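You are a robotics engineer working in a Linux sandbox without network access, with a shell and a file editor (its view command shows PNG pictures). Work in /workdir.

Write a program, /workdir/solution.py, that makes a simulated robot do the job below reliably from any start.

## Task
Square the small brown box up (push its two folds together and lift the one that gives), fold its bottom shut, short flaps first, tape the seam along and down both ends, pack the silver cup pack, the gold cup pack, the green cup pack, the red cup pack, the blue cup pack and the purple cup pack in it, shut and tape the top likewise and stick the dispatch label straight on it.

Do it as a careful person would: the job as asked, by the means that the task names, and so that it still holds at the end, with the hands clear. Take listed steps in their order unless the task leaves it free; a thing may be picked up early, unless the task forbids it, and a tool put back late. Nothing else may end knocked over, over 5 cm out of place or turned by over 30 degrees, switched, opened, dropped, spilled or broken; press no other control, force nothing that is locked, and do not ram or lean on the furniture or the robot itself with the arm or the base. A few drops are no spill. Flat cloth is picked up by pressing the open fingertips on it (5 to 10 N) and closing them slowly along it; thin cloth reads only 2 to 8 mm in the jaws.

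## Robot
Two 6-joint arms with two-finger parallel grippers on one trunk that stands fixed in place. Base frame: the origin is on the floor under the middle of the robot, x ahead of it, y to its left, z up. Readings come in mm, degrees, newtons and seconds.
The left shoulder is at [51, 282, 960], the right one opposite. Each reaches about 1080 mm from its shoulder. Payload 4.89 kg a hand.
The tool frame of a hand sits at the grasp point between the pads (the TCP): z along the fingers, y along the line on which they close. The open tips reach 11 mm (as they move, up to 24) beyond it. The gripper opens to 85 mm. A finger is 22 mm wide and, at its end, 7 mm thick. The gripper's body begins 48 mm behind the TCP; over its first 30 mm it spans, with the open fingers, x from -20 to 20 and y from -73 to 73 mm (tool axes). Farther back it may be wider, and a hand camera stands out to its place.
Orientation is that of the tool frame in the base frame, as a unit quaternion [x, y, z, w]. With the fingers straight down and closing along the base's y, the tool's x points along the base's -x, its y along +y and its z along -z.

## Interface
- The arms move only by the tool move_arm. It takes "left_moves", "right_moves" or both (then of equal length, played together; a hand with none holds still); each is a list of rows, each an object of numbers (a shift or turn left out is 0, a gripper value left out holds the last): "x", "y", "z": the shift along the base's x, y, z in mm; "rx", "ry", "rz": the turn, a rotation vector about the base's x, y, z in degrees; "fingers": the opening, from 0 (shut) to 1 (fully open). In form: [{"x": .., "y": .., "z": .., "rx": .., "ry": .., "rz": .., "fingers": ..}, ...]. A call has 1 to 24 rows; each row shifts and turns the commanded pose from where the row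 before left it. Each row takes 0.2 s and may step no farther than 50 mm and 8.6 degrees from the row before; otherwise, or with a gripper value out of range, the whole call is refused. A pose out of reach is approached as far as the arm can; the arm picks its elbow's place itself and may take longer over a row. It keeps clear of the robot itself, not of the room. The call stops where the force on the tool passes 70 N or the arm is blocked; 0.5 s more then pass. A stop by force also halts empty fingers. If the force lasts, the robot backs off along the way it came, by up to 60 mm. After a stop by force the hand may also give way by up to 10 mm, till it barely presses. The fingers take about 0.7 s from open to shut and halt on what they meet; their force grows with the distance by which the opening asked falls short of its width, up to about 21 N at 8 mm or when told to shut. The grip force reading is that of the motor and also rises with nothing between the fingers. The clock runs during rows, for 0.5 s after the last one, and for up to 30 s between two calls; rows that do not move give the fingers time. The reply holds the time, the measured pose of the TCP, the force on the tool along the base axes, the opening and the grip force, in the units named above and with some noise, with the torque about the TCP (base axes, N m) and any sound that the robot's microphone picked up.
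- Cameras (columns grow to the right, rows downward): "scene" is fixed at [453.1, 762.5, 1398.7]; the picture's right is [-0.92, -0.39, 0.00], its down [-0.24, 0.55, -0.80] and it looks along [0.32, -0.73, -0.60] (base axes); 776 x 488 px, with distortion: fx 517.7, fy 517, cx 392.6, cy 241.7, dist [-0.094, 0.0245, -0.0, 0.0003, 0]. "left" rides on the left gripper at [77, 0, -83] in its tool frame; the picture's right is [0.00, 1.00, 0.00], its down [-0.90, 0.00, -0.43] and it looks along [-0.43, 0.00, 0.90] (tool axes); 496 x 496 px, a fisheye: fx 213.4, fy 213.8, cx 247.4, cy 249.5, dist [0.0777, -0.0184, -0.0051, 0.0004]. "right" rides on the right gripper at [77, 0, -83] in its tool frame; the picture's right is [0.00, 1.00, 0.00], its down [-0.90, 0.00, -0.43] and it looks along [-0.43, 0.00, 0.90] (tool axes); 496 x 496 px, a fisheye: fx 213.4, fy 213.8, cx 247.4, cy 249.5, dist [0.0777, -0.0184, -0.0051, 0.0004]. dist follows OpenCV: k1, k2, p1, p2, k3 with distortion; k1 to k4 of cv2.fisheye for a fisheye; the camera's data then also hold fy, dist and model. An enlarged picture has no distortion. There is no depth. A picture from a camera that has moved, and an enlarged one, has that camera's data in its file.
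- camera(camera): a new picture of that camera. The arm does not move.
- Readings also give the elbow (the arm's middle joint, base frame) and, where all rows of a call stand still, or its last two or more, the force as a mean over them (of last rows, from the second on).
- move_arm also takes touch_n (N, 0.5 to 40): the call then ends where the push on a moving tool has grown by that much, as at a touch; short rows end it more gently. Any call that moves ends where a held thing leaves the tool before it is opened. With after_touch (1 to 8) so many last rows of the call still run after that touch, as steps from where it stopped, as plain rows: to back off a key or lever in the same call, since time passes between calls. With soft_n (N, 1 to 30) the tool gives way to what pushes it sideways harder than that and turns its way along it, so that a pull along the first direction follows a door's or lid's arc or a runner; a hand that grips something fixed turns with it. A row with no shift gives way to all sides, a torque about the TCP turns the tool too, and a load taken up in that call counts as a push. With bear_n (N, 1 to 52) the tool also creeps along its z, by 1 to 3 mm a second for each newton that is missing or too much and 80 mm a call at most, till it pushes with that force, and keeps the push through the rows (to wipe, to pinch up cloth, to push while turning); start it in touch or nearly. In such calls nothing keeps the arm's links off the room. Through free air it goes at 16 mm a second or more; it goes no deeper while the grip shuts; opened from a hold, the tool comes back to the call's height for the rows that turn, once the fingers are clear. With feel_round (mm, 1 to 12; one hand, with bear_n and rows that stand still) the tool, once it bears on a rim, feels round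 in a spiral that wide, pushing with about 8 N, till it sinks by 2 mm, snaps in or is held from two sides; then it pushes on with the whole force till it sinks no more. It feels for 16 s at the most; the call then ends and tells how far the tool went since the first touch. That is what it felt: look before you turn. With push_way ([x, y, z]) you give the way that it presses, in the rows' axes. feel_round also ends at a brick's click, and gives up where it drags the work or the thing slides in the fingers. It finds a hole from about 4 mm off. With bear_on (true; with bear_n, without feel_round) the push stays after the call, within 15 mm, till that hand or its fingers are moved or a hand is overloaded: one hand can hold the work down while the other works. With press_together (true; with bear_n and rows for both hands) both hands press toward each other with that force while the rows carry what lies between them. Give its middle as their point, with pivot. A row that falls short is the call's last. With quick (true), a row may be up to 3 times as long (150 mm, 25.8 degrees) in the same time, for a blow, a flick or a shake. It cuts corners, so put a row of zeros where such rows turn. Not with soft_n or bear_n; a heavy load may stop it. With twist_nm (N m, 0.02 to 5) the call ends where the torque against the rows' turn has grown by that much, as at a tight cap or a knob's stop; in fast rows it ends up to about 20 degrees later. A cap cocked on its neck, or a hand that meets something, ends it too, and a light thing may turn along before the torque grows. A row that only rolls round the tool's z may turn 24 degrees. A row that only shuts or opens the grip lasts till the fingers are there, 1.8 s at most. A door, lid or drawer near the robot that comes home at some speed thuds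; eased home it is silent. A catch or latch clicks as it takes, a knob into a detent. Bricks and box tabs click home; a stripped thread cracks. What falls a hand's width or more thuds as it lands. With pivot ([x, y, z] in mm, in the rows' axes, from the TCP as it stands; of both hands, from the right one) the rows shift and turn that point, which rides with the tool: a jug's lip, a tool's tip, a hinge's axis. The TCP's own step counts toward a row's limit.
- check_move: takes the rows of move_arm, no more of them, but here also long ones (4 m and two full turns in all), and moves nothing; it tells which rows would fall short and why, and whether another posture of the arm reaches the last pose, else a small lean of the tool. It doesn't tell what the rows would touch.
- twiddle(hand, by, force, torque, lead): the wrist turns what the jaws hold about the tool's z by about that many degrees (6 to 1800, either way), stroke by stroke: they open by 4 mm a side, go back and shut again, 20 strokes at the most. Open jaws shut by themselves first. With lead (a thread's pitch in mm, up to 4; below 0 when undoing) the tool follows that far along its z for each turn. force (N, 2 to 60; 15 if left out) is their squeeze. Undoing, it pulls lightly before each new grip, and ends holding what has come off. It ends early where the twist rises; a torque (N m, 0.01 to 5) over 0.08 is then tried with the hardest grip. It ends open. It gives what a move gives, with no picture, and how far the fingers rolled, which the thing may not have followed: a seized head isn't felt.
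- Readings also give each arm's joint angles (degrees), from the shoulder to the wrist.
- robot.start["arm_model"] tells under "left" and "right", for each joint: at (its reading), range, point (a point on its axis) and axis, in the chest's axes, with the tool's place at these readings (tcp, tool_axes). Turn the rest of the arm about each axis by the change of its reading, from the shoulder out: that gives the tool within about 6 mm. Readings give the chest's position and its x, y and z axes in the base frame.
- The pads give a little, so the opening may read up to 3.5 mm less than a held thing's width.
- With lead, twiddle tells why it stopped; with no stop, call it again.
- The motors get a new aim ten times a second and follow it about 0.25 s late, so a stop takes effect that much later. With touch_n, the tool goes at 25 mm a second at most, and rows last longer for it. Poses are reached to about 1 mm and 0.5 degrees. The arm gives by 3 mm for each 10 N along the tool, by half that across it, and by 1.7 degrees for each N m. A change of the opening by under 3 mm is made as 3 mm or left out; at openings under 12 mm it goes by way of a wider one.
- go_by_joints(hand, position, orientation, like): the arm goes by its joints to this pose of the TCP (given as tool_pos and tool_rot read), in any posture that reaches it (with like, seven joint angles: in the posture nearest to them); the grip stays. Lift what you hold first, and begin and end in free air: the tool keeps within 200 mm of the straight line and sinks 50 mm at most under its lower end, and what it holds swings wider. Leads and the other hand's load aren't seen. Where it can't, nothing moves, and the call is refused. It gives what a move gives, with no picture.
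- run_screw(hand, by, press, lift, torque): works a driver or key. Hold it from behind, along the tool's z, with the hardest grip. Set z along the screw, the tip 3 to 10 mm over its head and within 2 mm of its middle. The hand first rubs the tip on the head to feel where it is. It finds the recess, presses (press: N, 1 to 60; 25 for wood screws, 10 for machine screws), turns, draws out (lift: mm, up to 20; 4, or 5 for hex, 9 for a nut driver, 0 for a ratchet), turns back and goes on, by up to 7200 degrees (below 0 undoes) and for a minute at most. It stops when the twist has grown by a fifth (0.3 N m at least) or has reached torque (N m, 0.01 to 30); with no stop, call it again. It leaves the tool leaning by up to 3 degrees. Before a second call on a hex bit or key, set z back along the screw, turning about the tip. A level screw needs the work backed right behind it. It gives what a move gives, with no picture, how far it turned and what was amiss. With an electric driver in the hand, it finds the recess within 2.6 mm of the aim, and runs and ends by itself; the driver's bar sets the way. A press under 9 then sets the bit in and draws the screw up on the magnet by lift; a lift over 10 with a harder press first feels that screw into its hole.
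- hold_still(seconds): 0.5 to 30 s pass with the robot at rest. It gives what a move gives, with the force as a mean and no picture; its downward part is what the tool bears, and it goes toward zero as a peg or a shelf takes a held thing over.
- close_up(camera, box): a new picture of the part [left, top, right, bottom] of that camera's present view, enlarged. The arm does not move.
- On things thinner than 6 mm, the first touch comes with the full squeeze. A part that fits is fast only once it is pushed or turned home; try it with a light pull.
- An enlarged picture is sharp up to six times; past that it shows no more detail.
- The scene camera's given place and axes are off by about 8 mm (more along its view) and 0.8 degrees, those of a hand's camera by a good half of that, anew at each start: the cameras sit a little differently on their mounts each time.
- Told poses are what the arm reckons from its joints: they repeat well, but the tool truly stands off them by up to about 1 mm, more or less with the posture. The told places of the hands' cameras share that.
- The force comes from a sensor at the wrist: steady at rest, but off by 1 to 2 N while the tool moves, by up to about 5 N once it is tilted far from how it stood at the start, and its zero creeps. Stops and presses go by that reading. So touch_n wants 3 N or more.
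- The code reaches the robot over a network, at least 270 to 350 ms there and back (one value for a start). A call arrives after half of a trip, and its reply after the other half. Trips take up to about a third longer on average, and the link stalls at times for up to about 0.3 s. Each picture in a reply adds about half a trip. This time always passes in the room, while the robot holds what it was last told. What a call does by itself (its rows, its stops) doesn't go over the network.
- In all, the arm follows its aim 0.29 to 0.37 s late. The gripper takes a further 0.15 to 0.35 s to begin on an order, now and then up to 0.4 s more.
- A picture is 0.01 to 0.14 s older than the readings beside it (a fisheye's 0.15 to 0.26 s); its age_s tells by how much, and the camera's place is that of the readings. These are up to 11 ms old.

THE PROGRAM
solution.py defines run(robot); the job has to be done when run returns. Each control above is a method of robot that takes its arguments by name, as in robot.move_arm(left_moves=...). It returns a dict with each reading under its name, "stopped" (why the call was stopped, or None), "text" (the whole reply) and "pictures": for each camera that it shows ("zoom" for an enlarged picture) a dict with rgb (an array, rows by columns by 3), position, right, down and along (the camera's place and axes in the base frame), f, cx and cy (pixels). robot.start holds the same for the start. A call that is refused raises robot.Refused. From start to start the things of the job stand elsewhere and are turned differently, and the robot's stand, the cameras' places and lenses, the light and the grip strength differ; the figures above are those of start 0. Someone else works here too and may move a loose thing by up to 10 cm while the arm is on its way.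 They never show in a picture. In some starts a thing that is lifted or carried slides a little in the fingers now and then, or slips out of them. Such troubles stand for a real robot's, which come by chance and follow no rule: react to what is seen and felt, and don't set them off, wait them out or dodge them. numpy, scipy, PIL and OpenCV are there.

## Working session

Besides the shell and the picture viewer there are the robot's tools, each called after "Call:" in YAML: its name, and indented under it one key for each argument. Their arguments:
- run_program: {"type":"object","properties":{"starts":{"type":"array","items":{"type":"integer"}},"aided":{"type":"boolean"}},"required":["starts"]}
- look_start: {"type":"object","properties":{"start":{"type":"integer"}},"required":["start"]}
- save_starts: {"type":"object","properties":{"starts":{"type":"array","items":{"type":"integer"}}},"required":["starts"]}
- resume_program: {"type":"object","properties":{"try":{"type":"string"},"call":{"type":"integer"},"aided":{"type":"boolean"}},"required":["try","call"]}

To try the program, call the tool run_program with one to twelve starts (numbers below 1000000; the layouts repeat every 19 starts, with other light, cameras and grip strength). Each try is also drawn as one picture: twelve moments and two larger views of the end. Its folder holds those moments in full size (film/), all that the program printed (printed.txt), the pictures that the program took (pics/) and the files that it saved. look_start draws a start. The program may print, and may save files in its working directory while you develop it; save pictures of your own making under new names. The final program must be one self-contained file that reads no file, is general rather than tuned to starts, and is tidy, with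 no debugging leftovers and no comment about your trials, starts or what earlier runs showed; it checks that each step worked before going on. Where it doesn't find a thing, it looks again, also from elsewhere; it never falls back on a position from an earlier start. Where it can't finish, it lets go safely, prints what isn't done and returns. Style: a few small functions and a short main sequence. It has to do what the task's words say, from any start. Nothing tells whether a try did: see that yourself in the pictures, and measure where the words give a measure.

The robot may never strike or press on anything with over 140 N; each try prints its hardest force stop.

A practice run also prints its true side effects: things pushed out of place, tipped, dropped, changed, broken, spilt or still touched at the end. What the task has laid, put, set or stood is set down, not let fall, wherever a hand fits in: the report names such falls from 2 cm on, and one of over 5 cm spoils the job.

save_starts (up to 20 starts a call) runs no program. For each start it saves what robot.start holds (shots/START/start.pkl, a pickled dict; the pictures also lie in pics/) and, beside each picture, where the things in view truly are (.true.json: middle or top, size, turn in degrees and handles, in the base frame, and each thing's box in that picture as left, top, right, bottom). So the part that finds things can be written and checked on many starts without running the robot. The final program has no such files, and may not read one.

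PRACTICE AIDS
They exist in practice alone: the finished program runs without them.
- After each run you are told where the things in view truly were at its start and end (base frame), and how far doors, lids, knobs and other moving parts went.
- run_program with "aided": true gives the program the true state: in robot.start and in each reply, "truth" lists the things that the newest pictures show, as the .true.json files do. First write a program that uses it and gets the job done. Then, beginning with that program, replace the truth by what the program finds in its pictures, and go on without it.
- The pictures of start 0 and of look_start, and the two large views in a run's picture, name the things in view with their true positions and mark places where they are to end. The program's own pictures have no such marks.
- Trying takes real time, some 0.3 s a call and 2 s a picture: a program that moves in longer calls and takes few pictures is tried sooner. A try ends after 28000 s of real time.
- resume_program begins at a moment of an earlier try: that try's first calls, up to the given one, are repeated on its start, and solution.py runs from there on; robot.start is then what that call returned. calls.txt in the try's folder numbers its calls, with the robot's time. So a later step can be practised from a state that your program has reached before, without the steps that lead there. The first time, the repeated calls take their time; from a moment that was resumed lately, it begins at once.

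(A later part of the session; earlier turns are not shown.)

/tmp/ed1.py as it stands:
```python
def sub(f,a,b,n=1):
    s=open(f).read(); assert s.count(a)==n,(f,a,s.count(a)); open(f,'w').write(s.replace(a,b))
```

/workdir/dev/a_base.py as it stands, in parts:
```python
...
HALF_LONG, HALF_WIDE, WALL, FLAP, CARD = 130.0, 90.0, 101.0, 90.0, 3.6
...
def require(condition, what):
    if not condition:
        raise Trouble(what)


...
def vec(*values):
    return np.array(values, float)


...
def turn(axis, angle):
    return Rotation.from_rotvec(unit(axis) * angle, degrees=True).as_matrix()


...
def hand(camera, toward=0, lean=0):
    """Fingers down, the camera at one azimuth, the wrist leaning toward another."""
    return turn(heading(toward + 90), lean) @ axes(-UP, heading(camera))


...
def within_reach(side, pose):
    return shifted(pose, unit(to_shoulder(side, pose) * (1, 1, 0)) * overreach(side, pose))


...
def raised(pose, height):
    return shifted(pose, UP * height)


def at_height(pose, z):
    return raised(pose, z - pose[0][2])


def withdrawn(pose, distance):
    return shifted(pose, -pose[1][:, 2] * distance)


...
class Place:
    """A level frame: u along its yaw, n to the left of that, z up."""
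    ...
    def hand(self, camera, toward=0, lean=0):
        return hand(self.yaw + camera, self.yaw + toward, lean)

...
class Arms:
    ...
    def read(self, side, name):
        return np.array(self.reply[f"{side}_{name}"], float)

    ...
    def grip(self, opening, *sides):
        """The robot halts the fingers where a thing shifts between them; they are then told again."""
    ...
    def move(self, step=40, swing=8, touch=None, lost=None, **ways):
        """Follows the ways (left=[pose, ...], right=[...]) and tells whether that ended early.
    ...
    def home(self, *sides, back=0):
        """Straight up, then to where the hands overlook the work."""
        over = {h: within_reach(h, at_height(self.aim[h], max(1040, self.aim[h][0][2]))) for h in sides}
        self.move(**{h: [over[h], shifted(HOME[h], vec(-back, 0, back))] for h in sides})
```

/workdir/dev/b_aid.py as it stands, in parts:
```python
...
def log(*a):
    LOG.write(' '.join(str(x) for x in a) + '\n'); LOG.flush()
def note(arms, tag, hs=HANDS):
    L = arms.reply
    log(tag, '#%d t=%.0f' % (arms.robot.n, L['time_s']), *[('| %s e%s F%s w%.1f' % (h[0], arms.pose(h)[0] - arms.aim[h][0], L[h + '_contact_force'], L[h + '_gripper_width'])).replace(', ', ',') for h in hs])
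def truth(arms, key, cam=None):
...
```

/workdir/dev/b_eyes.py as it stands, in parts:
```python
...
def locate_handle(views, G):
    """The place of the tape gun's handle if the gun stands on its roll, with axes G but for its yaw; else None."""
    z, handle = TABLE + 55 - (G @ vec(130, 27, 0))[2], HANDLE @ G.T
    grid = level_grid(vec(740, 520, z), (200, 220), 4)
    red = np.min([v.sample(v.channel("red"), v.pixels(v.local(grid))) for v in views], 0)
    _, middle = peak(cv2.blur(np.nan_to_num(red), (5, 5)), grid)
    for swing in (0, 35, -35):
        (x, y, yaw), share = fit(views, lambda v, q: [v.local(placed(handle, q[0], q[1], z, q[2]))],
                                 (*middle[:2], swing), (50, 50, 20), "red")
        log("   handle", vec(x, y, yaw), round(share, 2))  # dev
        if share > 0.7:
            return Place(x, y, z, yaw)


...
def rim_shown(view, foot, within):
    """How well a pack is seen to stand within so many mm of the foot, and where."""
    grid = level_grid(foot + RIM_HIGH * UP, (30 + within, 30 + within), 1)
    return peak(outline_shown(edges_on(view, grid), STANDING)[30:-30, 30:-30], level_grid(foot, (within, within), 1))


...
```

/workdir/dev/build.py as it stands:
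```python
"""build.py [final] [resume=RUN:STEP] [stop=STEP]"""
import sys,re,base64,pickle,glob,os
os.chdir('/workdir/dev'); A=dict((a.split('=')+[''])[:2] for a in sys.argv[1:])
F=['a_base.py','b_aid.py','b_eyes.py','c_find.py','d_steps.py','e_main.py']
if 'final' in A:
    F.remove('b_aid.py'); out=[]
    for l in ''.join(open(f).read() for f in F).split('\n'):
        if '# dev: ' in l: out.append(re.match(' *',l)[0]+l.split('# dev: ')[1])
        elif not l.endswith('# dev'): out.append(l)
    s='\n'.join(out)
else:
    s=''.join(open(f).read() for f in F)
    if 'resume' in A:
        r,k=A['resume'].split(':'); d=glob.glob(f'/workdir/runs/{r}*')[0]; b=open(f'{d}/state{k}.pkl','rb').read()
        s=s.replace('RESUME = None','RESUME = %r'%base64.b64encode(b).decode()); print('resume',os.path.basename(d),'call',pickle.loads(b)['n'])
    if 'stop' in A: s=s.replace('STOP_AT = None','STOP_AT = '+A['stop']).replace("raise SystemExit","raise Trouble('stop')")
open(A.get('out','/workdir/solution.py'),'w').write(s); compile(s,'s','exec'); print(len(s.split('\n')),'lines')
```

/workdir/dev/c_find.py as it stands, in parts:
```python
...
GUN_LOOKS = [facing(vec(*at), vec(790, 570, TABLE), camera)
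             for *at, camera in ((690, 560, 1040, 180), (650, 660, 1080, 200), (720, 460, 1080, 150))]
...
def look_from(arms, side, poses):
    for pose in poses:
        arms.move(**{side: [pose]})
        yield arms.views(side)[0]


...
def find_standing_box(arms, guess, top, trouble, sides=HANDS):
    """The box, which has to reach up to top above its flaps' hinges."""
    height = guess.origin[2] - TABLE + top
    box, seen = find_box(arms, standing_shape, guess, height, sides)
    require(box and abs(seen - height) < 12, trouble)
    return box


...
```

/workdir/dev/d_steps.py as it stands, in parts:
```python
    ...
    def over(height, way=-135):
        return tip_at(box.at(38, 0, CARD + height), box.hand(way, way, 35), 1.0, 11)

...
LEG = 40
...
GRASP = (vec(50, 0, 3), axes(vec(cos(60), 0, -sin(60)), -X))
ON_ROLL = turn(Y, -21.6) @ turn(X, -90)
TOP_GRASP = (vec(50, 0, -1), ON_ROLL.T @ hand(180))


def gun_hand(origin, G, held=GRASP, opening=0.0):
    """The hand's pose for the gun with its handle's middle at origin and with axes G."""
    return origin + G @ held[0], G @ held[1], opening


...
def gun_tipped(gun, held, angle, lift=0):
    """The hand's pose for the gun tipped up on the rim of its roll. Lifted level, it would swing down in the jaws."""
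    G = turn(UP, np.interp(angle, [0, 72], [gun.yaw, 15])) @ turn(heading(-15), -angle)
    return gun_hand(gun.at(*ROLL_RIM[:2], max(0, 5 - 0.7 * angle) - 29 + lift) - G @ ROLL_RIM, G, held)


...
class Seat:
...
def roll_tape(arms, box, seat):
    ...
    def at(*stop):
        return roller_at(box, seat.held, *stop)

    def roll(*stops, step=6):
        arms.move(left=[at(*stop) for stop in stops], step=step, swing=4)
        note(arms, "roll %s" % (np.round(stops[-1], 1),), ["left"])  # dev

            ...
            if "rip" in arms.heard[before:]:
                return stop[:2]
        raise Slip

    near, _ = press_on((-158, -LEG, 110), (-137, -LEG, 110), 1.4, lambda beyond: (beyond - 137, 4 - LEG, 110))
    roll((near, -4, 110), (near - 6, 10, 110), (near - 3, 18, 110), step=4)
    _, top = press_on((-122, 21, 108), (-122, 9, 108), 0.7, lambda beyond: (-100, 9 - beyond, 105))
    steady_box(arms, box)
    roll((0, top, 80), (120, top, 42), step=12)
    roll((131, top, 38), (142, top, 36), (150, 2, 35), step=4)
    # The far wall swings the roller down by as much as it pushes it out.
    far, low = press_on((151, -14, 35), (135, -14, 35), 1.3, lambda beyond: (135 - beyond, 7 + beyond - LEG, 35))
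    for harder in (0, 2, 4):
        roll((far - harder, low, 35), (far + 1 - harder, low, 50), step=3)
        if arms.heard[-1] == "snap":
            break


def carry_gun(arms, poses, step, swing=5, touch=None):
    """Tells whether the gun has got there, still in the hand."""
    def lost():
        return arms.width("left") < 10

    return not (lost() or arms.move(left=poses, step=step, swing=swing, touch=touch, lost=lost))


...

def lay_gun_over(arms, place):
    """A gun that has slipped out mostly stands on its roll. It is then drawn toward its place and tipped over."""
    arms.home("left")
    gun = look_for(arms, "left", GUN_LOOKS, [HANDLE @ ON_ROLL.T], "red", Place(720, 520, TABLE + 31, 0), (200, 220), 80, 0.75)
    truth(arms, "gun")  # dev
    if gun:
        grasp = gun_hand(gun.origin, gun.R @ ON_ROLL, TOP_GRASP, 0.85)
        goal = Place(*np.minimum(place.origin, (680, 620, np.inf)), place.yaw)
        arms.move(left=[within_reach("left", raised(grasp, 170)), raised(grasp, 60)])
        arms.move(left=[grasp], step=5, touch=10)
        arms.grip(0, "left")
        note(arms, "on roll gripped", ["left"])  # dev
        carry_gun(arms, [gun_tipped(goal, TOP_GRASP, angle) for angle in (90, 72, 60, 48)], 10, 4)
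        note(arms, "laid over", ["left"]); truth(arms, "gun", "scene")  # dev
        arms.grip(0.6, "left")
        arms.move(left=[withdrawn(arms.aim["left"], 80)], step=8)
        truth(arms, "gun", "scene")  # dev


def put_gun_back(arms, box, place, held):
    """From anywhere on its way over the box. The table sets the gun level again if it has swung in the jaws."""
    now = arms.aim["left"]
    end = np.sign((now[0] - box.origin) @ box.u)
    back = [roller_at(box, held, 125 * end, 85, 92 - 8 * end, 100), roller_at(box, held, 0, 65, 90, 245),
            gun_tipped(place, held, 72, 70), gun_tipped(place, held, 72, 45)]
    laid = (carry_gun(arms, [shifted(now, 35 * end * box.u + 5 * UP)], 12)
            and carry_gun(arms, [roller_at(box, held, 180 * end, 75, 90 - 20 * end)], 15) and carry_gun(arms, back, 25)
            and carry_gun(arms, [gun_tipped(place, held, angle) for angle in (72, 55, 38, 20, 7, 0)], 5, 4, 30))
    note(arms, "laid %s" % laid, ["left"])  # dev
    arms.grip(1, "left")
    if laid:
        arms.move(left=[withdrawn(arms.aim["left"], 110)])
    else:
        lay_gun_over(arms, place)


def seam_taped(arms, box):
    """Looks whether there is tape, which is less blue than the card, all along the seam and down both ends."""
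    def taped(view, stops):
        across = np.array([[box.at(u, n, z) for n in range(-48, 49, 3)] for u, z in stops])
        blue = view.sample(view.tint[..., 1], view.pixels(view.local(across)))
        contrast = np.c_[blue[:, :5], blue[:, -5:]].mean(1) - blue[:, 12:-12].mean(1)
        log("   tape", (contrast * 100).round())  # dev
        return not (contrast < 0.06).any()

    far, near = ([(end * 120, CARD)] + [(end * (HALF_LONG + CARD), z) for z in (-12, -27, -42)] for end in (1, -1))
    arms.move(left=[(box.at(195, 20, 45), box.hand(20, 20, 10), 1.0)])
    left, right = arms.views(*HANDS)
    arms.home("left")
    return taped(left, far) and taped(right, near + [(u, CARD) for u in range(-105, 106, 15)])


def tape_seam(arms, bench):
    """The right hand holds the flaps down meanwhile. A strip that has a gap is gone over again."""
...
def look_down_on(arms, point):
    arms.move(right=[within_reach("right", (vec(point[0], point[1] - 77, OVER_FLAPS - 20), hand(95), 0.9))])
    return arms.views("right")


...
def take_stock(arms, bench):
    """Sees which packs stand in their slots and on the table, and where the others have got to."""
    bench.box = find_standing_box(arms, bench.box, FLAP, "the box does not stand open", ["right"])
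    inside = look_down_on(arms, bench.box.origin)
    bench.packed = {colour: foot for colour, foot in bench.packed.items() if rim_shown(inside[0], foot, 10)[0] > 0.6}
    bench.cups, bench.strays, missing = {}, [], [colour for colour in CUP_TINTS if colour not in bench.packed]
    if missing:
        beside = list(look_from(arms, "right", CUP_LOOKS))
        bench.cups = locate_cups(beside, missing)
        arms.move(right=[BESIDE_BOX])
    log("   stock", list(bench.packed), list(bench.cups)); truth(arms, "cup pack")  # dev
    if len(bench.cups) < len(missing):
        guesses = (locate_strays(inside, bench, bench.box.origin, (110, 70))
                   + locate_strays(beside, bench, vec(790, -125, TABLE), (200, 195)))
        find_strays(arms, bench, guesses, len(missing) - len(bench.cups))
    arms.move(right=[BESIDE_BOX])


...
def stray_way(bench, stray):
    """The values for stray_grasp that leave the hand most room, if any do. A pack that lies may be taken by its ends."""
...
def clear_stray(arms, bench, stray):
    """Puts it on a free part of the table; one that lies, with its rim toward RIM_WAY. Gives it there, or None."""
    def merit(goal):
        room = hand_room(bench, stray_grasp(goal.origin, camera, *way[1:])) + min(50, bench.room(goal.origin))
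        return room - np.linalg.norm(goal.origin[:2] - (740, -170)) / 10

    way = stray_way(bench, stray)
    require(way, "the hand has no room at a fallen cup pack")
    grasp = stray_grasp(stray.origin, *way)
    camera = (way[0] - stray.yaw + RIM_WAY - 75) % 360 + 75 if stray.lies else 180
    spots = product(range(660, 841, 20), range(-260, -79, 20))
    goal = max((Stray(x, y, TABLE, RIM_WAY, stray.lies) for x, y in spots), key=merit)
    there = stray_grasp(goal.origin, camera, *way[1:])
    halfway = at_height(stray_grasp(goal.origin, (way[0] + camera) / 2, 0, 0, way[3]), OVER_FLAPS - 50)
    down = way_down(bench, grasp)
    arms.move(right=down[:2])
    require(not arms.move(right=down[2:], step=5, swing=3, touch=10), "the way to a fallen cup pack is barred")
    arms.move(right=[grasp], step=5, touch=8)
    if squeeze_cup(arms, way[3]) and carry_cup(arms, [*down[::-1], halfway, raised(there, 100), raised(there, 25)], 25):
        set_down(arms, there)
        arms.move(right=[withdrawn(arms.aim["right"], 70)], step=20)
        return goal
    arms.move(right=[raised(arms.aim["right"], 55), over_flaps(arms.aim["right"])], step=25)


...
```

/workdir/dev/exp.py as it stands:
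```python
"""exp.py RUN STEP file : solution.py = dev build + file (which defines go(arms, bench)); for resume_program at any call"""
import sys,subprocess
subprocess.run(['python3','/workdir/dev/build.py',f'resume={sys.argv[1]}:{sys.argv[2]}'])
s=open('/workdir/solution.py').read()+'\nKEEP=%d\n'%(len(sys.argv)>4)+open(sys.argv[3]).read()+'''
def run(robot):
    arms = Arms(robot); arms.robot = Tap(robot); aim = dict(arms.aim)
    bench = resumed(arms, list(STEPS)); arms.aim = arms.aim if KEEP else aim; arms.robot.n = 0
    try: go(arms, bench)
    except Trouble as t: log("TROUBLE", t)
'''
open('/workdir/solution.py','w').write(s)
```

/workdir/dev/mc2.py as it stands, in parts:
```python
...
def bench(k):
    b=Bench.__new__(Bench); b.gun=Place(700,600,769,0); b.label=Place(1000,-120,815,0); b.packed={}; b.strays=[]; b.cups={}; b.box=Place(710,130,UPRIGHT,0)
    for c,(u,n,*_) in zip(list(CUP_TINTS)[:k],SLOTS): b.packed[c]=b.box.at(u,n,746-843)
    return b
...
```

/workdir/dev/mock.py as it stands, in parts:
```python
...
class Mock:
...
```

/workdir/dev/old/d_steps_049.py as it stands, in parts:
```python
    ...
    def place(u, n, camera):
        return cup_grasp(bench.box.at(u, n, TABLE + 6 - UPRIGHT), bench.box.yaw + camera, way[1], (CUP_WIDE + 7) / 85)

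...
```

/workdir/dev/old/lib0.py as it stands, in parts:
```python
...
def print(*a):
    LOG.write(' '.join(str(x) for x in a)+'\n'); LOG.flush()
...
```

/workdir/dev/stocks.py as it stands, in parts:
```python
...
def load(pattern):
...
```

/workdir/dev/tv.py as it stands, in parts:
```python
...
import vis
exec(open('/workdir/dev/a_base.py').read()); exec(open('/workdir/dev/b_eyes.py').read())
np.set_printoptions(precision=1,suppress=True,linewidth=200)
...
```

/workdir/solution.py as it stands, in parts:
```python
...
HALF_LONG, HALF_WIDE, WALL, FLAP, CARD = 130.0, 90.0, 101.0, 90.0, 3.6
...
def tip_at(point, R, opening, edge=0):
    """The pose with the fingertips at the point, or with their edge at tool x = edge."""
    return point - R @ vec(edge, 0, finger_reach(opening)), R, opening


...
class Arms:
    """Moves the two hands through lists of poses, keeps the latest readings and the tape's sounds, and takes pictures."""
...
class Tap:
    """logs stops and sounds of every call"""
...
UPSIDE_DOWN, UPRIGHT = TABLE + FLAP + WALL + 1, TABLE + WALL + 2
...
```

```bash
cd /workdir/dev; cat > /tmp/e6.py <<'E'
exec(open('/tmp/ed1.py').read())
sub('/workdir/dev/b_eyes.py','''        if share > 0.7:
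            return Place(x, y, z, yaw)''','''        if share > 0.62:
            return Place(x, y, z, yaw)''')
f='/workdir/dev/d_steps.py'
sub(f,'''ON_ROLL = turn(Y, -21.6) @ turn(X, -90)
TOP_GRASP = (vec(50, 0, -1), ON_ROLL.T @ hand(180))
''','''# The gun on its roll, leaning on its handle or on its nose: its axes, and where along the handle it is then gripped.
STANCES = ((turn(Y, -21.6) @ turn(X, -90), 50), (turn(Y, 50.6) @ turn(X, -90), -15))
''')
s=open(f).read(); a=s.index('def lay_gun_over'); b=s.index('def put_gun_back')
s=s[:a]+'''def lay_gun_over(arms, place):
    """A gun that has slipped out mostly stands on its roll. It is then drawn toward its place and tipped over."""
    arms.home("left")
    views, goal = list(look_from(arms, "left", GUN_LOOKS)), Place(*np.minimum(place.origin, (680, 620, np.inf)), place.yaw)
    truth(arms, "gun")  # dev
    for G, along in STANCES:
        gun, held = locate_handle(views, G), (vec(along, 0, -1), G.T @ hand(180))
        if gun:
            grasp = gun_hand(gun.origin, gun.R @ G, held, 0.85)
            arms.move(left=[within_reach("left", at_height(grasp, 1020)), raised(grasp, 60)])
            arms.move(left=[grasp], step=5, touch=10)
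            arms.grip(0, "left")
            note(arms, "on roll gripped", ["left"])  # dev
            carry_gun(arms, [gun_tipped(goal, held, 90, 3)] + [gun_tipped(goal, held, angle) for angle in (72, 60, 48)], 10, 4)
            note(arms, "laid over", ["left"]); truth(arms, "gun", "scene")  # dev
            arms.grip(0.6, "left")
            arms.move(left=[withdrawn(arms.aim["left"], 80)], step=8)
            truth(arms, "gun", "scene")  # dev
            return


'''+s[b:]
open(f,'w').write(s)
# longer far leg, firmer end of the top
sub(f,'''    roll((0, top, 80), (120, top, 42), step=12)
    roll((131, top, 38), (142, top, 36), (150, 2, 35), step=4)''','''    roll((0, top - 0.5, 80), (120, top - 2.5, 42), step=12)
    roll((131, top - 2.5, 38), (142, top - 1, 36), (150, 2, 35), step=4)''')
sub(f,'(135 - beyond, 7 + beyond - LEG, 35)','(135 - beyond, beyond - 3 - LEG, 35)')
sub(f,'for z in (-12, -27, -42)]','for z in (-12, -30, -48)]')
# strays
sub(f,'''    way = stray_way(bench, stray)
    require(way, "the hand has no room at a fallen cup pack")
''','''    way = stray_way(bench, stray)
    require(way, "the hand has no room at a fallen cup pack")
    bench.strays.remove(stray)
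''')
sub(f,'range(-260, -79, 20))','range(-260, -79 if bench.cups else -159, 20))')
sub(f,'''    bench.box = find_standing_box(arms, bench.box, FLAP, "the box does not stand open", ["right"])
    inside = look_down_on(arms, bench.box.origin)
    bench.packed = {colour: foot for colour, foot in bench.packed.items() if rim_shown(inside[0], foot, 10)[0] > 0.6}
''','''    before, bench.box = bench.box, find_standing_box(arms, bench.box, FLAP, "the box does not stand open", ["right"])
    inside = look_down_on(arms, bench.box.origin)
    seen = {colour: rim_shown(inside[0], bench.box.at(*(foot - before.origin) @ before.R), 12)
            for colour, foot in bench.packed.items()}
    bench.packed = {colour: foot for colour, (shown, foot) in seen.items() if shown > 0.6}
''')
E
python3 /tmp/e6.py; python3 build.py; cat dry_gun.py; grep -n "ON_ROLL\|TOP_GRASP" *.py
```

```text
1659 lines
import sys,os,io,contextlib,re,numpy as np,mock
os.chdir('/tmp'); g={}; exec(open('/workdir/solution.py').read(),g); globals().update(g)
for on,place in (((794,378,42),(778,492,-5)),((601,412,26),(706,555,1)),((566,492,9),(669,650,-7)),((700,450,20),(698,500,-31)),((820,560,20),(806,492,5)),((740,600,20),(730,660,-31))):
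    m=mock.Mock(); m.obst.pop('cups'); box=Place(705,150,UPSIDE_DOWN,36); A=Arms(m); A.robot=Tap(m); out=io.StringIO()
    g['Arms'].views=lambda s,*h:[0]; g['locate']=lambda *a:Place(*on[:2],770,on[2]); g['truth']=lambda *a:None; g['Arms'].width=lambda s,h:32
    with contextlib.redirect_stdout(io.StringIO()):
        A.home('left','right'); A.move(right=[tip_at(box.at(38,0,CARD-10),box.hand(-119,-119,35),1.0,11)])
    m.obst['box']=([-134,-94,-192],[134,94,3],box); m.obst['leaflet']=([925,0,740],[1100,420,760])
    with contextlib.redirect_stdout(out): lay_gun_over(A,Place(*place[:2],769,place[2])); A.move(left=[GUN_LOOKS[0]])
    print(on,place); print(*['  '+l for l in out.getvalue().split('\n') if l and (float(l.split('clear ')[1].split()[0])<17 or 'SHORT' in l or max(map(int,re.findall(r'\.\.(\d+)',l)))>145)],sep='\n')
```

```bash
cd /workdir/dev; cat > dry_gun.py <<'E'
import sys,os,io,contextlib,re,numpy as np,mock
os.chdir('/tmp'); g={}; exec(open('/workdir/solution.py').read(),g); globals().update(g)
for k,on,place in ((0,(794,378,42),(778,492,-5)),(0,(601,412,26),(706,555,1)),(0,(820,560,20),(806,492,5)),(0,(740,600,20),(730,660,-31)),
   (1,(877,563,24),(778,492,-5)),(1,(857,518,-1),(757,548,-23)),(1,(900,620,-30),(730,660,-31)),(1,(720,480,40),(669,650,-7)),(1,(880,450,-40),(806,492,5))):
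    m=mock.Mock(); m.obst.pop('cups'); box=Place(705,150,UPSIDE_DOWN,36); A=Arms(m); A.robot=Tap(m); out=io.StringIO()
    g['Arms'].views=lambda s,*h:[0]; g['locate_handle']=lambda v,G:Place(*on[:2],(772,912.6)[k],on[2]) if G is STANCES[k][0] else None; g['truth']=lambda *a:None; g['Arms'].width=lambda s,h:32
    with contextlib.redirect_stdout(io.StringIO()):
        A.home('left','right'); A.move(right=[tip_at(box.at(38,0,CARD-10),box.hand(-119,-119,35),1.0,11)])
    m.obst['box']=([-134,-94,-192],[134,94,3],box); m.obst['leaflet']=([925,0,740],[1100,420,760])
    with contextlib.redirect_stdout(out): lay_gun_over(A,Place(*place[:2],769,place[2])); A.move(left=[GUN_LOOKS[0]])
    print(k,on,place); print(*['  '+l for l in out.getvalue().split('\n') if l and (float(l.split('clear ')[1].split()[0])<17 or 'SHORT' in l or max(map(int,re.findall(r'\.\.(\d+)',l)))>145)],sep='\n')
E
export OMP_NUM_THREADS=1; ./py dry_gun.py | grep . | cut -c1-170; ./py dry.py 0 5 8| grep -v ^layout | cut -c1-200; SW=-9,-6.7 ./py dry.py 3 | cut -c1-150;  grep -n "^13[4-9] \|^14[0-2] " /workdir/runs/079_start127/calls.txt; grep -n "^40[0-4] \|^39[7-9] " /workdir/runs/060_start109/calls.txt; ls /workdir/runs/060_start109/*.pkl
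```

```text
0 (794, 378, 42) (778, 492, -5)
0 (601, 412, 26) (706, 555, 1)
0 (820, 560, 20) (806, 492, 5)
0 (740, 600, 20) (730, 660, -31)
1 (877, 563, 24) (778, 492, -5)
1 (857, 518, -1) (757, 548, -23)
1 (900, 620, -30) (730, 660, -31)
1 (720, 480, 40) (669, 650, -7)
1 (880, 450, -40) (806, 492, 5)
   [square the box up] 30 l p[715 351 766] q[ -20   44   95  120   49 -117] step2 s5=0.76 e95..96 r p[715 121 913] q[ 27  49  56 112  77 -63] step1 s5=0.97 e54..56 clear -17 Lcam/gun
   [square the box up] 31 r p[715 -81 885] q[ 17  39  75 114  90 -73] step5 s5=0.99 e46..75 clear -17 Lcam/gun
   [square the box up] 32 l p[715 371 866] q[ -22   35   92  107   50 -119] step5 s5=0.76 e92..94 r p[715 -96 955] q[ 16  35  72 107  90 -74] step3 s5=1.00 e72..74 clear -7 Lcam/gun
layout 3 t=772 gun(734, 580, -12) (325,10) (-30,185,20)5.4 (325,15) (30,185,20)7.1 (145,15) (30,245,20)5.3 (325,10) (60,185,20)7.5 (265,15) (60,155,10
134:134 298.9 s move_arm
135:135 302.0 s move_arm
136:136 303.4 s move_arm
137:137 305.4 s move_arm
138:138 308.7 s move_arm
139:139 310.9 s move_arm
140:140 312.2 s hold_still
141:141 312.6 s camera
142:142 315.6 s move_arm
397:397 863.6 s move_arm
398:398 865.8 s move_arm
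399:399 867.2 s move_arm
400:400 868.5 s hold_still
401:401 868.9 s camera
402:402 871.3 s move_arm
403:403 872.6 s hold_still
404:404 873.0 s camera
/workdir/runs/060_start109/state0.pkl
/workdir/runs/060_start109/state1.pkl
/workdir/runs/060_start109/state2.pkl
/workdir/runs/060_start109/state3.pkl
/workdir/runs/060_start109/state4.pkl
/workdir/runs/060_start109/state5.pkl
/workdir/runs/060_start109/state6.pkl
/workdir/runs/060_start109/state7.pkl
```

```bash
cd /workdir/dev; cat > /tmp/x1.py <<'E'
def go(arms, bench):
    arms.aim["right"] = RIGHT_AIM
    lay_gun_over(arms, bench.gun)
    tape_seam(arms, bench)
    log("done")
E
python3 - <<'E'
import pickle
s=pickle.load(open('/workdir/runs/079_start127/state3.pkl','rb')); a=s['aim']['right']
t=open('/tmp/x1.py').read(); open('/tmp/x1.py','w').write('RIGHT_AIM=(np.array(%r),np.array(%r),%r)\n'%(a[0].tolist(),a[1].tolist(),a[2])+t)
E
python3 exp.py 079_start127 3 /tmp/x1.py
```

```text
resume 079_start127 call 123
1659 lines
```

Call:
resume_program:
  try: "079_start127"
  call: 136
  aided: true

```text
start 127: the program ran to its end; ended at 498 s after 90 calls; force stops 0; side effects: none; picture: runs/080_start127/film.png
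truly, at the start (base frame, mm): small brown box middle [811.0, 254.0, 742.0], turned -101.0 degrees; silver cup pack middle [647.0, -120.0, 774.0], turned -156.0 degrees; small brown box inside top [767.0, 263.0, 833.0], turned -101.0 degrees; gold cup pack middle [787.0, -117.0, 774.0], turned 142.0 degrees; green cup pack middle [882.0, -278.0, 774.0], turned -168.0 degrees; red cup pack middle [679.0, -233.0, 774.0], turned -51.0 degrees; blue cup pack middle [773.0, -232.0, 774.0], turned -74.0 degrees; purple cup pack middle [945.0, -40.0, 774.0], turned 83.0 degrees; dispatch label middle [993.0, -183.0, 815.0], turned -79.0 degrees; small brown box back bottom flap middle [683.0, 95.0, 752.0], turned to 0.0 degrees (shut 90.0, open 0.0); small brown box front bottom flap middle [716.0, 272.0, 742.0], turned to 0.0 degrees (shut 90.0, open 0.0); small brown box left bottom flap middle [727.0, 311.0, 749.0], turned to 0.0 degrees (shut 90.0, open 0.0); small brown box back wall middle [777.0, 78.0, 752.0], turned to 178.0 degrees (shut 90.0, open 0.0); small brown box left wall middle [818.0, 294.0, 749.0], turned to 2.0 degrees (shut 90.0, open 0.0); small brown box back top flap middle [872.0, 60.0, 752.0], turned to 0.0 degrees (shut 90.0, open 0.0); small brown box front top flap middle [905.0, 236.0, 742.0], turned to 0.0 degrees (shut 90.0, open 0.0)
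truly, at the end (base frame, mm): small brown box middle [650.0, 221.0, 881.0], turned -143.0 degrees; silver cup pack middle [647.0, -120.0, 774.0], turned -156.0 degrees; small brown box inside top [705.0, 147.0, 926.0], turned -143.0 degrees; gold cup pack middle [787.0, -117.0, 774.0], turned 142.0 degrees; green cup pack middle [882.0, -278.0, 774.0], turned -168.0 degrees; red cup pack middle [679.0, -233.0, 774.0], turned -51.0 degrees; blue cup pack middle [773.0, -232.0, 774.0], turned -74.0 degrees; purple cup pack middle [945.0, -40.0, 774.0], turned 83.0 degrees; dispatch label middle [993.0, -183.0, 815.0], turned -79.0 degrees; small brown box right bottom flap middle [638.0, 98.0, 926.0], turned to 92.8 degrees (shut 90.0, open 0.0); small brown box right wall middle [602.0, 69.0, 881.0], turned to 91.4 degrees (shut 90.0, open 0.0); small brown box front bottom flap middle [678.0, 184.0, 932.0], turned to 90.2 degrees (shut 90.0, open 0.0); small brown box back bottom flap middle [737.0, 113.0, 932.0], turned to 90.4 degrees (shut 90.0, open 0.0); small brown box left bottom flap middle [777.0, 200.0, 925.0], turned to 93.6 degrees (shut 90.0, open 0.0); small brown box back wall middle [764.0, 77.0, 881.0], turned to 88.6 degrees (shut 90.0, open 0.0); small brown box right top flap middle [602.0, 69.0, 789.0], turned to -0.0 degrees (shut 90.0, open 0.0)
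truly, parts that move: small brown box back bottom flap turns from 90 (shut) to 0 (open) degrees: 0 at the start, 0 to 90.4 on the way, 90.4 at the end; small brown box front bottom flap turns from 90 (shut) to 0 (open) degrees: 0 at the start, 0 to 90.4 on the way, 90.2 at the end; small brown box left bottom flap turns from 90 (shut) to 0 (open) degrees: 0 at the start, -2 to 156 on the way, 93.6 at the end; small brown box back wall turns from 90 (shut) to 0 (open) degrees: 178 at the start, 45 to 178 on the way, 88.6 at the end; small brown box left wall turns from 90 (shut) to 0 (open) degrees: 2 at the start, 2 to 135 on the way, 91.4 at the end; small brown box back top flap turns from 90 (shut) to 0 (open) degrees: 0 at the start, -0.8 to 0.9 on the way, -0.4 at the end; small brown box front top flap turns from 90 (shut) to 0 (open) degrees: 0 at the start, 0 to 1.3 on the way, 0.4 at the end; small brown box left top flap turns from 90 (shut) to 0 (open) degrees: 0 at the start, 0 to 0 on the way, -0 at the end
```

```bash
cd /workdir/dev; grep -v "feel\|heard: rip$" /workdir/runs/080_start127/log.txt | cut -c1-140 | grep -v "^roll \[-1[25]\|bbf=" | tail -n +4
```

```text
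   handle [856.9 517.7  -1.4] 0.94
on roll gripped #13 t=329 | l e[-1.   0.3 -0.3] F[1.1,0.3,-0.2] w36.8
laid over #15 t=338 | l e[-1.6  0.6  0.7] F[1.2,1.7,0.4] w35.2
     T#16 red tape gun [810.0, 539.0, 809.0] -3.0 48 [[720.0, 533.0, 838.0]]
   locate red [700.  533.6 -15.5] 1.0
   locate red [699.3 534.5 -15.5] 1.0
     T#25 red tape gun [794.0, 526.0, 769.0] -16.0 0 [[700.0, 534.0, 769.0]]
   seat [-0.3  0.1 -0.7  0.4 -0.2] 0.87 grip 24.8 true h[1.1 0.5 0.2] c[ 1.6 -0.6  0.5] swing 0.2
tipped #30 t=367 | l e[ 0.2 -0.2  1.2] F[-0.8,-0.9,-3.6] w22.0
   seat [ 0.3 -0.8 -0.2  0.4 -0.1] 0.89 grip 25.2 true h[1.4 0.6 1.8] c[ 0.8 -0.3 -0.2] swing -1.2
   seat [-0.3 -0.6 -0.4  0.3 -0.8] 0.8 grip 25.1 true h[ 1.5 -0.3  1.7] c[ 1.7 -0.2 -0.2] swing -1.2
roll [-130.  -36.  110.] #48 t=400 | l e[-1.5 -0.6 -0.3] F[-3.3,-4.0,-7.0] w22.8
   ! #49 move_arm 403.6 heard: rip, rip
roll [-133.   18.  110.] #49 t=404 | l e[-0.1  0.7 -0.3] F[0.4,-1.5,-6.4] w22.0
   seat [-1.  -1.3 -0.5 -0.4 -0.8] 0.87 grip 25.1 true h[ 1.6 -0.4  2.6] c[2.1 0.1 0.3] swing -1.4
roll [-100.   10.  105.] #58 t=416 | l e[-0.9  1.   0.9] F[-0.4,-2.0,1.1] w22.0
   ! #61 move_arm 427.3 heard: rip, rip, rip
   ! #62 move_arm 431.9 heard: rip, rip, rip
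roll [120.    7.5  42. ] #62 t=432 | l e[-0.2 -0.1  0.6] F[0.1,-2.0,-1.9] w22.4
roll [150   2  35] #63 t=437 | l e[ 0.7 -1.3 -1.1] F[-0.5,-1.7,-5.7] w22.0
roll [151 -14  35] #64 t=438 | l e[ 0.6 -1.5 -0.4] F[0.1,-2.1,-5.5] w22.0
   seat [ 0.1  0.3  0.1 -0.  -1.5] 0.81 grip 24.7 true h[ 1.1 -0.3  1.8] c[0.8 0.2 0.1] swing -1.0
roll [138.2 -46.2  35. ] #72 t=450 | l e[0.6 2.3 0.9] F[4.9,1.7,-4.9] w23.2
   ! #73 move_arm 454.5 heard: snap
roll [139.2 -46.2  50. ] #73 t=454 | l e[0.8 2.8 0.1] F[3.6,0.7,-7.6] w23.2
laid True #79 t=477 | l e[0.1 0.9 1. ] F[1.3,0.8,-2.5] w22.0
   box standing_shape [706.3 146.5  36.7 190.7] 0.88
   tape [39. 24. 27. 29.]
   tape [39. 54. 51. 50. 38. 39. 39. 39. 39. 40. 41. 40. 38. 35. 32. 31. 29. 29. 31.]
done
```

```bash
cd /workdir/dev; python3 build.py
```

```text
1659 lines
```

Call:
run_program:
  starts: [138,139,140,141,142,143,144,145,146,147,148,149]
  aided: true

```text
start 138: the program ran to its end; ended at 1033 s after 501 calls; force stops 0; side effects: none; picture: runs/081_start138/film.png
truly, at the start (base frame, mm): small brown box middle [752.0, 251.0, 742.0], turned -90.0 degrees; silver cup pack middle [703.0, -103.0, 774.0], turned -166.0 degrees; small brown box inside top [707.0, 251.0, 833.0], turned -90.0 degrees; gold cup pack middle [838.0, -208.0, 774.0], turned 6.0 degrees; green cup pack middle [844.0, -101.0, 774.0], turned -126.0 degrees; red cup pack middle [675.0, -177.0, 774.0], turned -2.0 degrees; blue cup pack middle [740.0, -262.0, 774.0], turned -75.0 degrees; purple cup pack middle [838.0, -293.0, 774.0], turned -32.0 degrees; dispatch label middle [1008.0, -129.0, 815.0], turned -85.0 degrees; small brown box front bottom flap middle [655.0, 250.0, 742.0], turned to 0.0 degrees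 (shut 90.0, open 0.0); small brown box left bottom flap middle [659.0, 290.0, 749.0], turned to 0.0 degrees (shut 90.0, open 0.0); small brown box back bottom flap middle [657.0, 70.0, 752.0], turned to 0.0 degrees (shut 90.0, open 0.0); small brown box left wall middle [751.0, 291.0, 749.0], turned to 2.0 degrees (shut 90.0, open 0.0); small brown box back wall middle [753.0, 71.0, 752.0], turned to 178.0 degrees (shut 90.0, open 0.0); small brown box left top flap middle [844.0, 292.0, 749.0], turned to 0.0 degrees (shut 90.0, open 0.0); small brown box front top flap middle [848.0, 252.0, 742.0], turned to 0.0 degrees (shut 90.0, open 0.0)
truly, at the end (base frame, mm): small brown box middle [652.0, 221.0, 792.0], turned 37.0 degrees; dispatch label middle [680.0, 176.0, 845.0], turned -54.0 degrees; small brown box left top flap middle [638.0, 96.0, 839.0], turned to 89.9 degrees (shut 90.0, open 0.0); small brown box front top flap middle [679.0, 184.0, 843.0], turned to 90.2 degrees (shut 90.0, open 0.0); small brown box left wall middle [602.0, 68.0, 792.0], turned to 89.8 degrees (shut 90.0, open 0.0); small brown box back top flap middle [735.0, 111.0, 843.0], turned to 90.2 degrees (shut 90.0, open 0.0); small brown box right top flap middle [776.0, 199.0, 836.0], turned to 93.4 degrees (shut 90.0, open 0.0); small brown box back wall middle [762.0, 74.0, 792.0], turned to 90.2 degrees (shut 90.0, open 0.0); red tape gun middle [760.0, 538.0, 769.0], turned -16.0 degrees; small brown box right wall middle [813.0, 226.0, 792.0], turned to 89.8 degrees (shut 90.0, open 0.0)
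truly, parts that move: small brown box front bottom flap turns from 90 (shut) to 0 (open) degrees: 0 at the start, -0.3 to 90.4 on the way, 90.1 at the end; small brown box left bottom flap turns from 90 (shut) to 0 (open) degrees: 0 at the start, -1.4 to 155.4 on the way, 89.8 at the end; small brown box back bottom flap turns from 90 (shut) to 0 (open) degrees: 0 at the start, 0 to 90.4 on the way, 90 at the end; small brown box left wall turns from 90 (shut) to 0 (open) degrees: 2 at the start, 2 to 135 on the way, 89.8 at the end; small brown box back wall turns from 90 (shut) to 0 (open) degrees: 178 at the start, 45 to 178 on the way, 90.2 at the end; small brown box left top flap turns from 90 (shut) to 0 (open) degrees: 0 at the start, 0 to 104.2 on the way, 89.9 at the end; small brown box front top flap turns from 90 (shut) to 0 (open) degrees: 0 at the start, -0.4 to 90.5 on the way, 90.2 at the end; small brown box back top flap turns from 90 (shut) to 0 (open) degrees: 0 at the start, -0.3 to 90.3 on the way, 90.2 at the end

start 139: the program ran to its end; ended at 1106 s after 503 calls; force stops 0; side effects: none; picture: runs/081_start139/film.png
truly, at the start (base frame, mm): small brown box middle [765.0, 290.0, 742.0], turned -90.0 degrees; silver cup pack middle [679.0, -92.0, 774.0], turned -90.0 degrees; small brown box inside top [720.0, 290.0, 833.0], turned -90.0 degrees; gold cup pack middle [745.0, -95.0, 774.0], turned -90.0 degrees; green cup pack middle [854.0, -76.0, 774.0], turned -6.0 degrees; red cup pack middle [607.0, -210.0, 774.0], turned 135.0 degrees; blue cup pack middle [738.0, -208.0, 774.0], turned 12.0 degrees; purple cup pack middle [872.0, -250.0, 774.0], turned -6.0 degrees; dispatch label middle [940.0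, -130.0, 815.0], turned -90.0 degrees; small brown box left bottom flap middle [673.0, 330.0, 749.0], turned to 0.0 degrees (shut 90.0, open 0.0); small brown box front bottom flap middle [669.0, 290.0, 742.0], turned to 0.0 degrees (shut 90.0, open 0.0); small brown box left wall middle [765.0, 330.0, 749.0], turned to 2.0 degrees (shut 90.0, open 0.0); small brown box back bottom flap middle [669.0, 110.0, 752.0], turned to 0.0 degrees (shut 90.0, open 0.0); small brown box left top flap middle [857.0, 330.0, 749.0], turned to 0.0 degrees (shut 90.0, open 0.0); small brown box front top flap middle [861.0, 290.0, 742.0], turned to 0.0 degrees (shut 90.0, open 0.0); small brown box back wall middle [765.0, 110.0, 752.0], turned to 178.0 degrees (shut 90.0, open 0.0)
truly, at the end (base frame, mm): small brown box middle [653.0, 220.0, 792.0], turned 36.0 degrees; dispatch label middle [677.0, 175.0, 845.0], turned -54.0 degrees; small brown box left top flap middle [636.0, 97.0, 839.0], turned to 90.0 degrees (shut 90.0, open 0.0); small brown box front top flap middle [679.0, 183.0, 843.0], turned to 90.2 degrees (shut 90.0, open 0.0); small brown box left wall middle [599.0, 70.0, 792.0], turned to 89.4 degrees (shut 90.0, open 0.0); small brown box back top flap middle [734.0, 109.0, 843.0], turned to 90.2 degrees (shut 90.0, open 0.0); small brown box right top flap middle [777.0, 196.0, 837.0], turned to 92.9 degrees (shut 90.0, open 0.0); small brown box back wall middle [761.0, 72.0, 792.0], turned to 90.6 degrees (shut 90.0, open 0.0); small brown box right wall middle [814.0, 223.0, 792.0], turned to 89.4 degrees (shut 90.0, open 0.0); red tape gun middle [789.0, 540.0, 769.0], turned -10.0 degrees; small brown box front bottom flap middle [679.0, 183.0, 742.0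], turned to 90.0 degrees (shut 90.0, open 0.0)
truly, parts that move: small brown box left bottom flap turns from 90 (shut) to 0 (open) degrees: 0 at the start, -1.3 to 158.4 on the way, 90 at the end; small brown box front bottom flap turns from 90 (shut) to 0 (open) degrees: 0 at the start, 0 to 90.5 on the way, 90 at the end; small brown box left wall turns from 90 (shut) to 0 (open) degrees: 2 at the start, 2 to 135 on the way, 89.4 at the end; small brown box back bottom flap turns from 90 (shut) to 0 (open) degrees: 0 at the start, 0 to 90.4 on the way, 90 at the end; small brown box left top flap turns from 90 (shut) to 0 (open) degrees: 0 at the start, 0 to 104.2 on the way, 90 at the end; small brown box front top flap turns from 90 (shut) to 0 (open) degrees: 0 at the start, 0 to 90.5 on the way, 90.2 at the end; small brown box back wall turns from 90 (shut) to 0 (open) degrees: 178 at the start, 45 to 178 on the way, 90.6 at the end; small brown box back top flap turns from 90 (shut) to 0 (open) degrees: 0 at the start, 0 to 90.3 on the way, 90.2 at the end

start 140: the program ran to its end; ended at 1053 s after 499 calls; force stops 0; side effects: none; picture: runs/081_start140/film.png
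truly, at the start (base frame, mm): small brown box middle [765.0, 290.0, 742.0], turned -90.0 degrees; silver cup pack middle [660.0, -95.0, 774.0], turned -99.0 degrees; small brown box inside top [720.0, 290.0, 833.0], turned -90.0 degrees; gold cup pack middle [747.0, -85.0, 774.0], turned 149.0 degrees; green cup pack middle [865.0, -61.0, 774.0], turned -81.0 degrees; red cup pack middle [624.0, -207.0, 774.0], turned 36.0 degrees; blue cup pack middle [744.0, -206.0, 774.0], turned -19.0 degrees; purple cup pack middle [825.0, -215.0, 774.0], turned -81.0 degrees; dispatch label middle [940.0, -130.0, 815.0], turned -90.0 degrees; small brown box front bottom flap middle [669.0, 290.0, 742.0], turned to 0.0 degrees (shut 90.0, open 0.0); small brown box back bottom flap middle [669.0, 110.0, 752.0], turned to 0.0 degrees (shut 90.0, open 0.0); small brown box left bottom flap middle [673.0, 330.0, 749.0], turned to 0.0 degrees (shut 90.0, open 0.0); small brown box right bottom flap middle [673.0, 70.0, 745.0], turned to -0.0 degrees (shut 90.0, open 0.0); small brown box back wall middle [765.0, 110.0, 752.0], turned to 178.0 degrees (shut 90.0, open 0.0); small brown box left wall middle [765.0, 330.0, 749.0], turned to 2.0 degrees (shut 90.0, open 0.0)
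truly, at the end (base frame, mm): small brown box middle [652.0, 221.0, 792.0], turned 37.0 degrees; dispatch label middle [681.0, 176.0, 845.0], turned -53.0 degrees; small brown box left top flap middle [638.0, 96.0, 839.0], turned to 90.0 degrees (shut 90.0, open 0.0); small brown box front top flap middle [679.0, 185.0, 843.0], turned to 90.2 degrees (shut 90.0, open 0.0); small brown box left wall middle [601.0, 68.0, 792.0], turned to 90.0 degrees (shut 90.0, open 0.0); small brown box back top flap middle [734.0, 111.0, 843.0], turned to 90.2 degrees (shut 90.0, open 0.0); small brown box right top flap middle [776.0, 199.0, 837.0], turned to 92.1 degrees (shut 90.0, open 0.0); small brown box back wall middle [762.0, 74.0, 792.0], turned to 90.0 degrees (shut 90.0, open 0.0); small brown box right wall middle [812.0, 227.0, 792.0], turned to 90.0 degrees (shut 90.0, open 0.0); red tape gun middle [792.0, 543.0, 769.0], turned -10.0 degrees
truly, parts that move: small brown box front bottom flap turns from 90 (shut) to 0 (open) degrees: 0 at the start, 0 to 90.5 on the way, 90 at the end; small brown box back bottom flap turns from 90 (shut) to 0 (open) degrees: 0 at the start, 0 to 90.5 on the way, 90 at the end; small brown box left bottom flap turns from 90 (shut) to 0 (open) degrees: 0 at the start, -0.7 to 154.5 on the way, 90 at the end; small brown box right bottom flap turns from 90 (shut) to 0 (open) degrees: -0 at the start, -0.2 to 156.5 on the way, 89.8 at the end; small brown box back wall turns from 90 (shut) to 0 (open) degrees: 178 at the start, 45 to 178 on the way, 90 at the end; small brown box left wall turns from 90 (shut) to 0 (open) degrees: 2 at the start, 2 to 135 on the way, 90 at the end; small brown box left top flap turns from 90 (shut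) to 0 (open) degrees: 0 at the start, 0 to 104.2 on the way, 90 at the end; small brown box back top flap turns from 90 (shut) to 0 (open) degrees: 0 at the start, -0.1 to 90.3 on the way, 90.2 at the end

start 141: the program ran to its end; ended at 1086 s after 509 calls; force stops 0; side effects: none; picture: runs/081_start141/film.png
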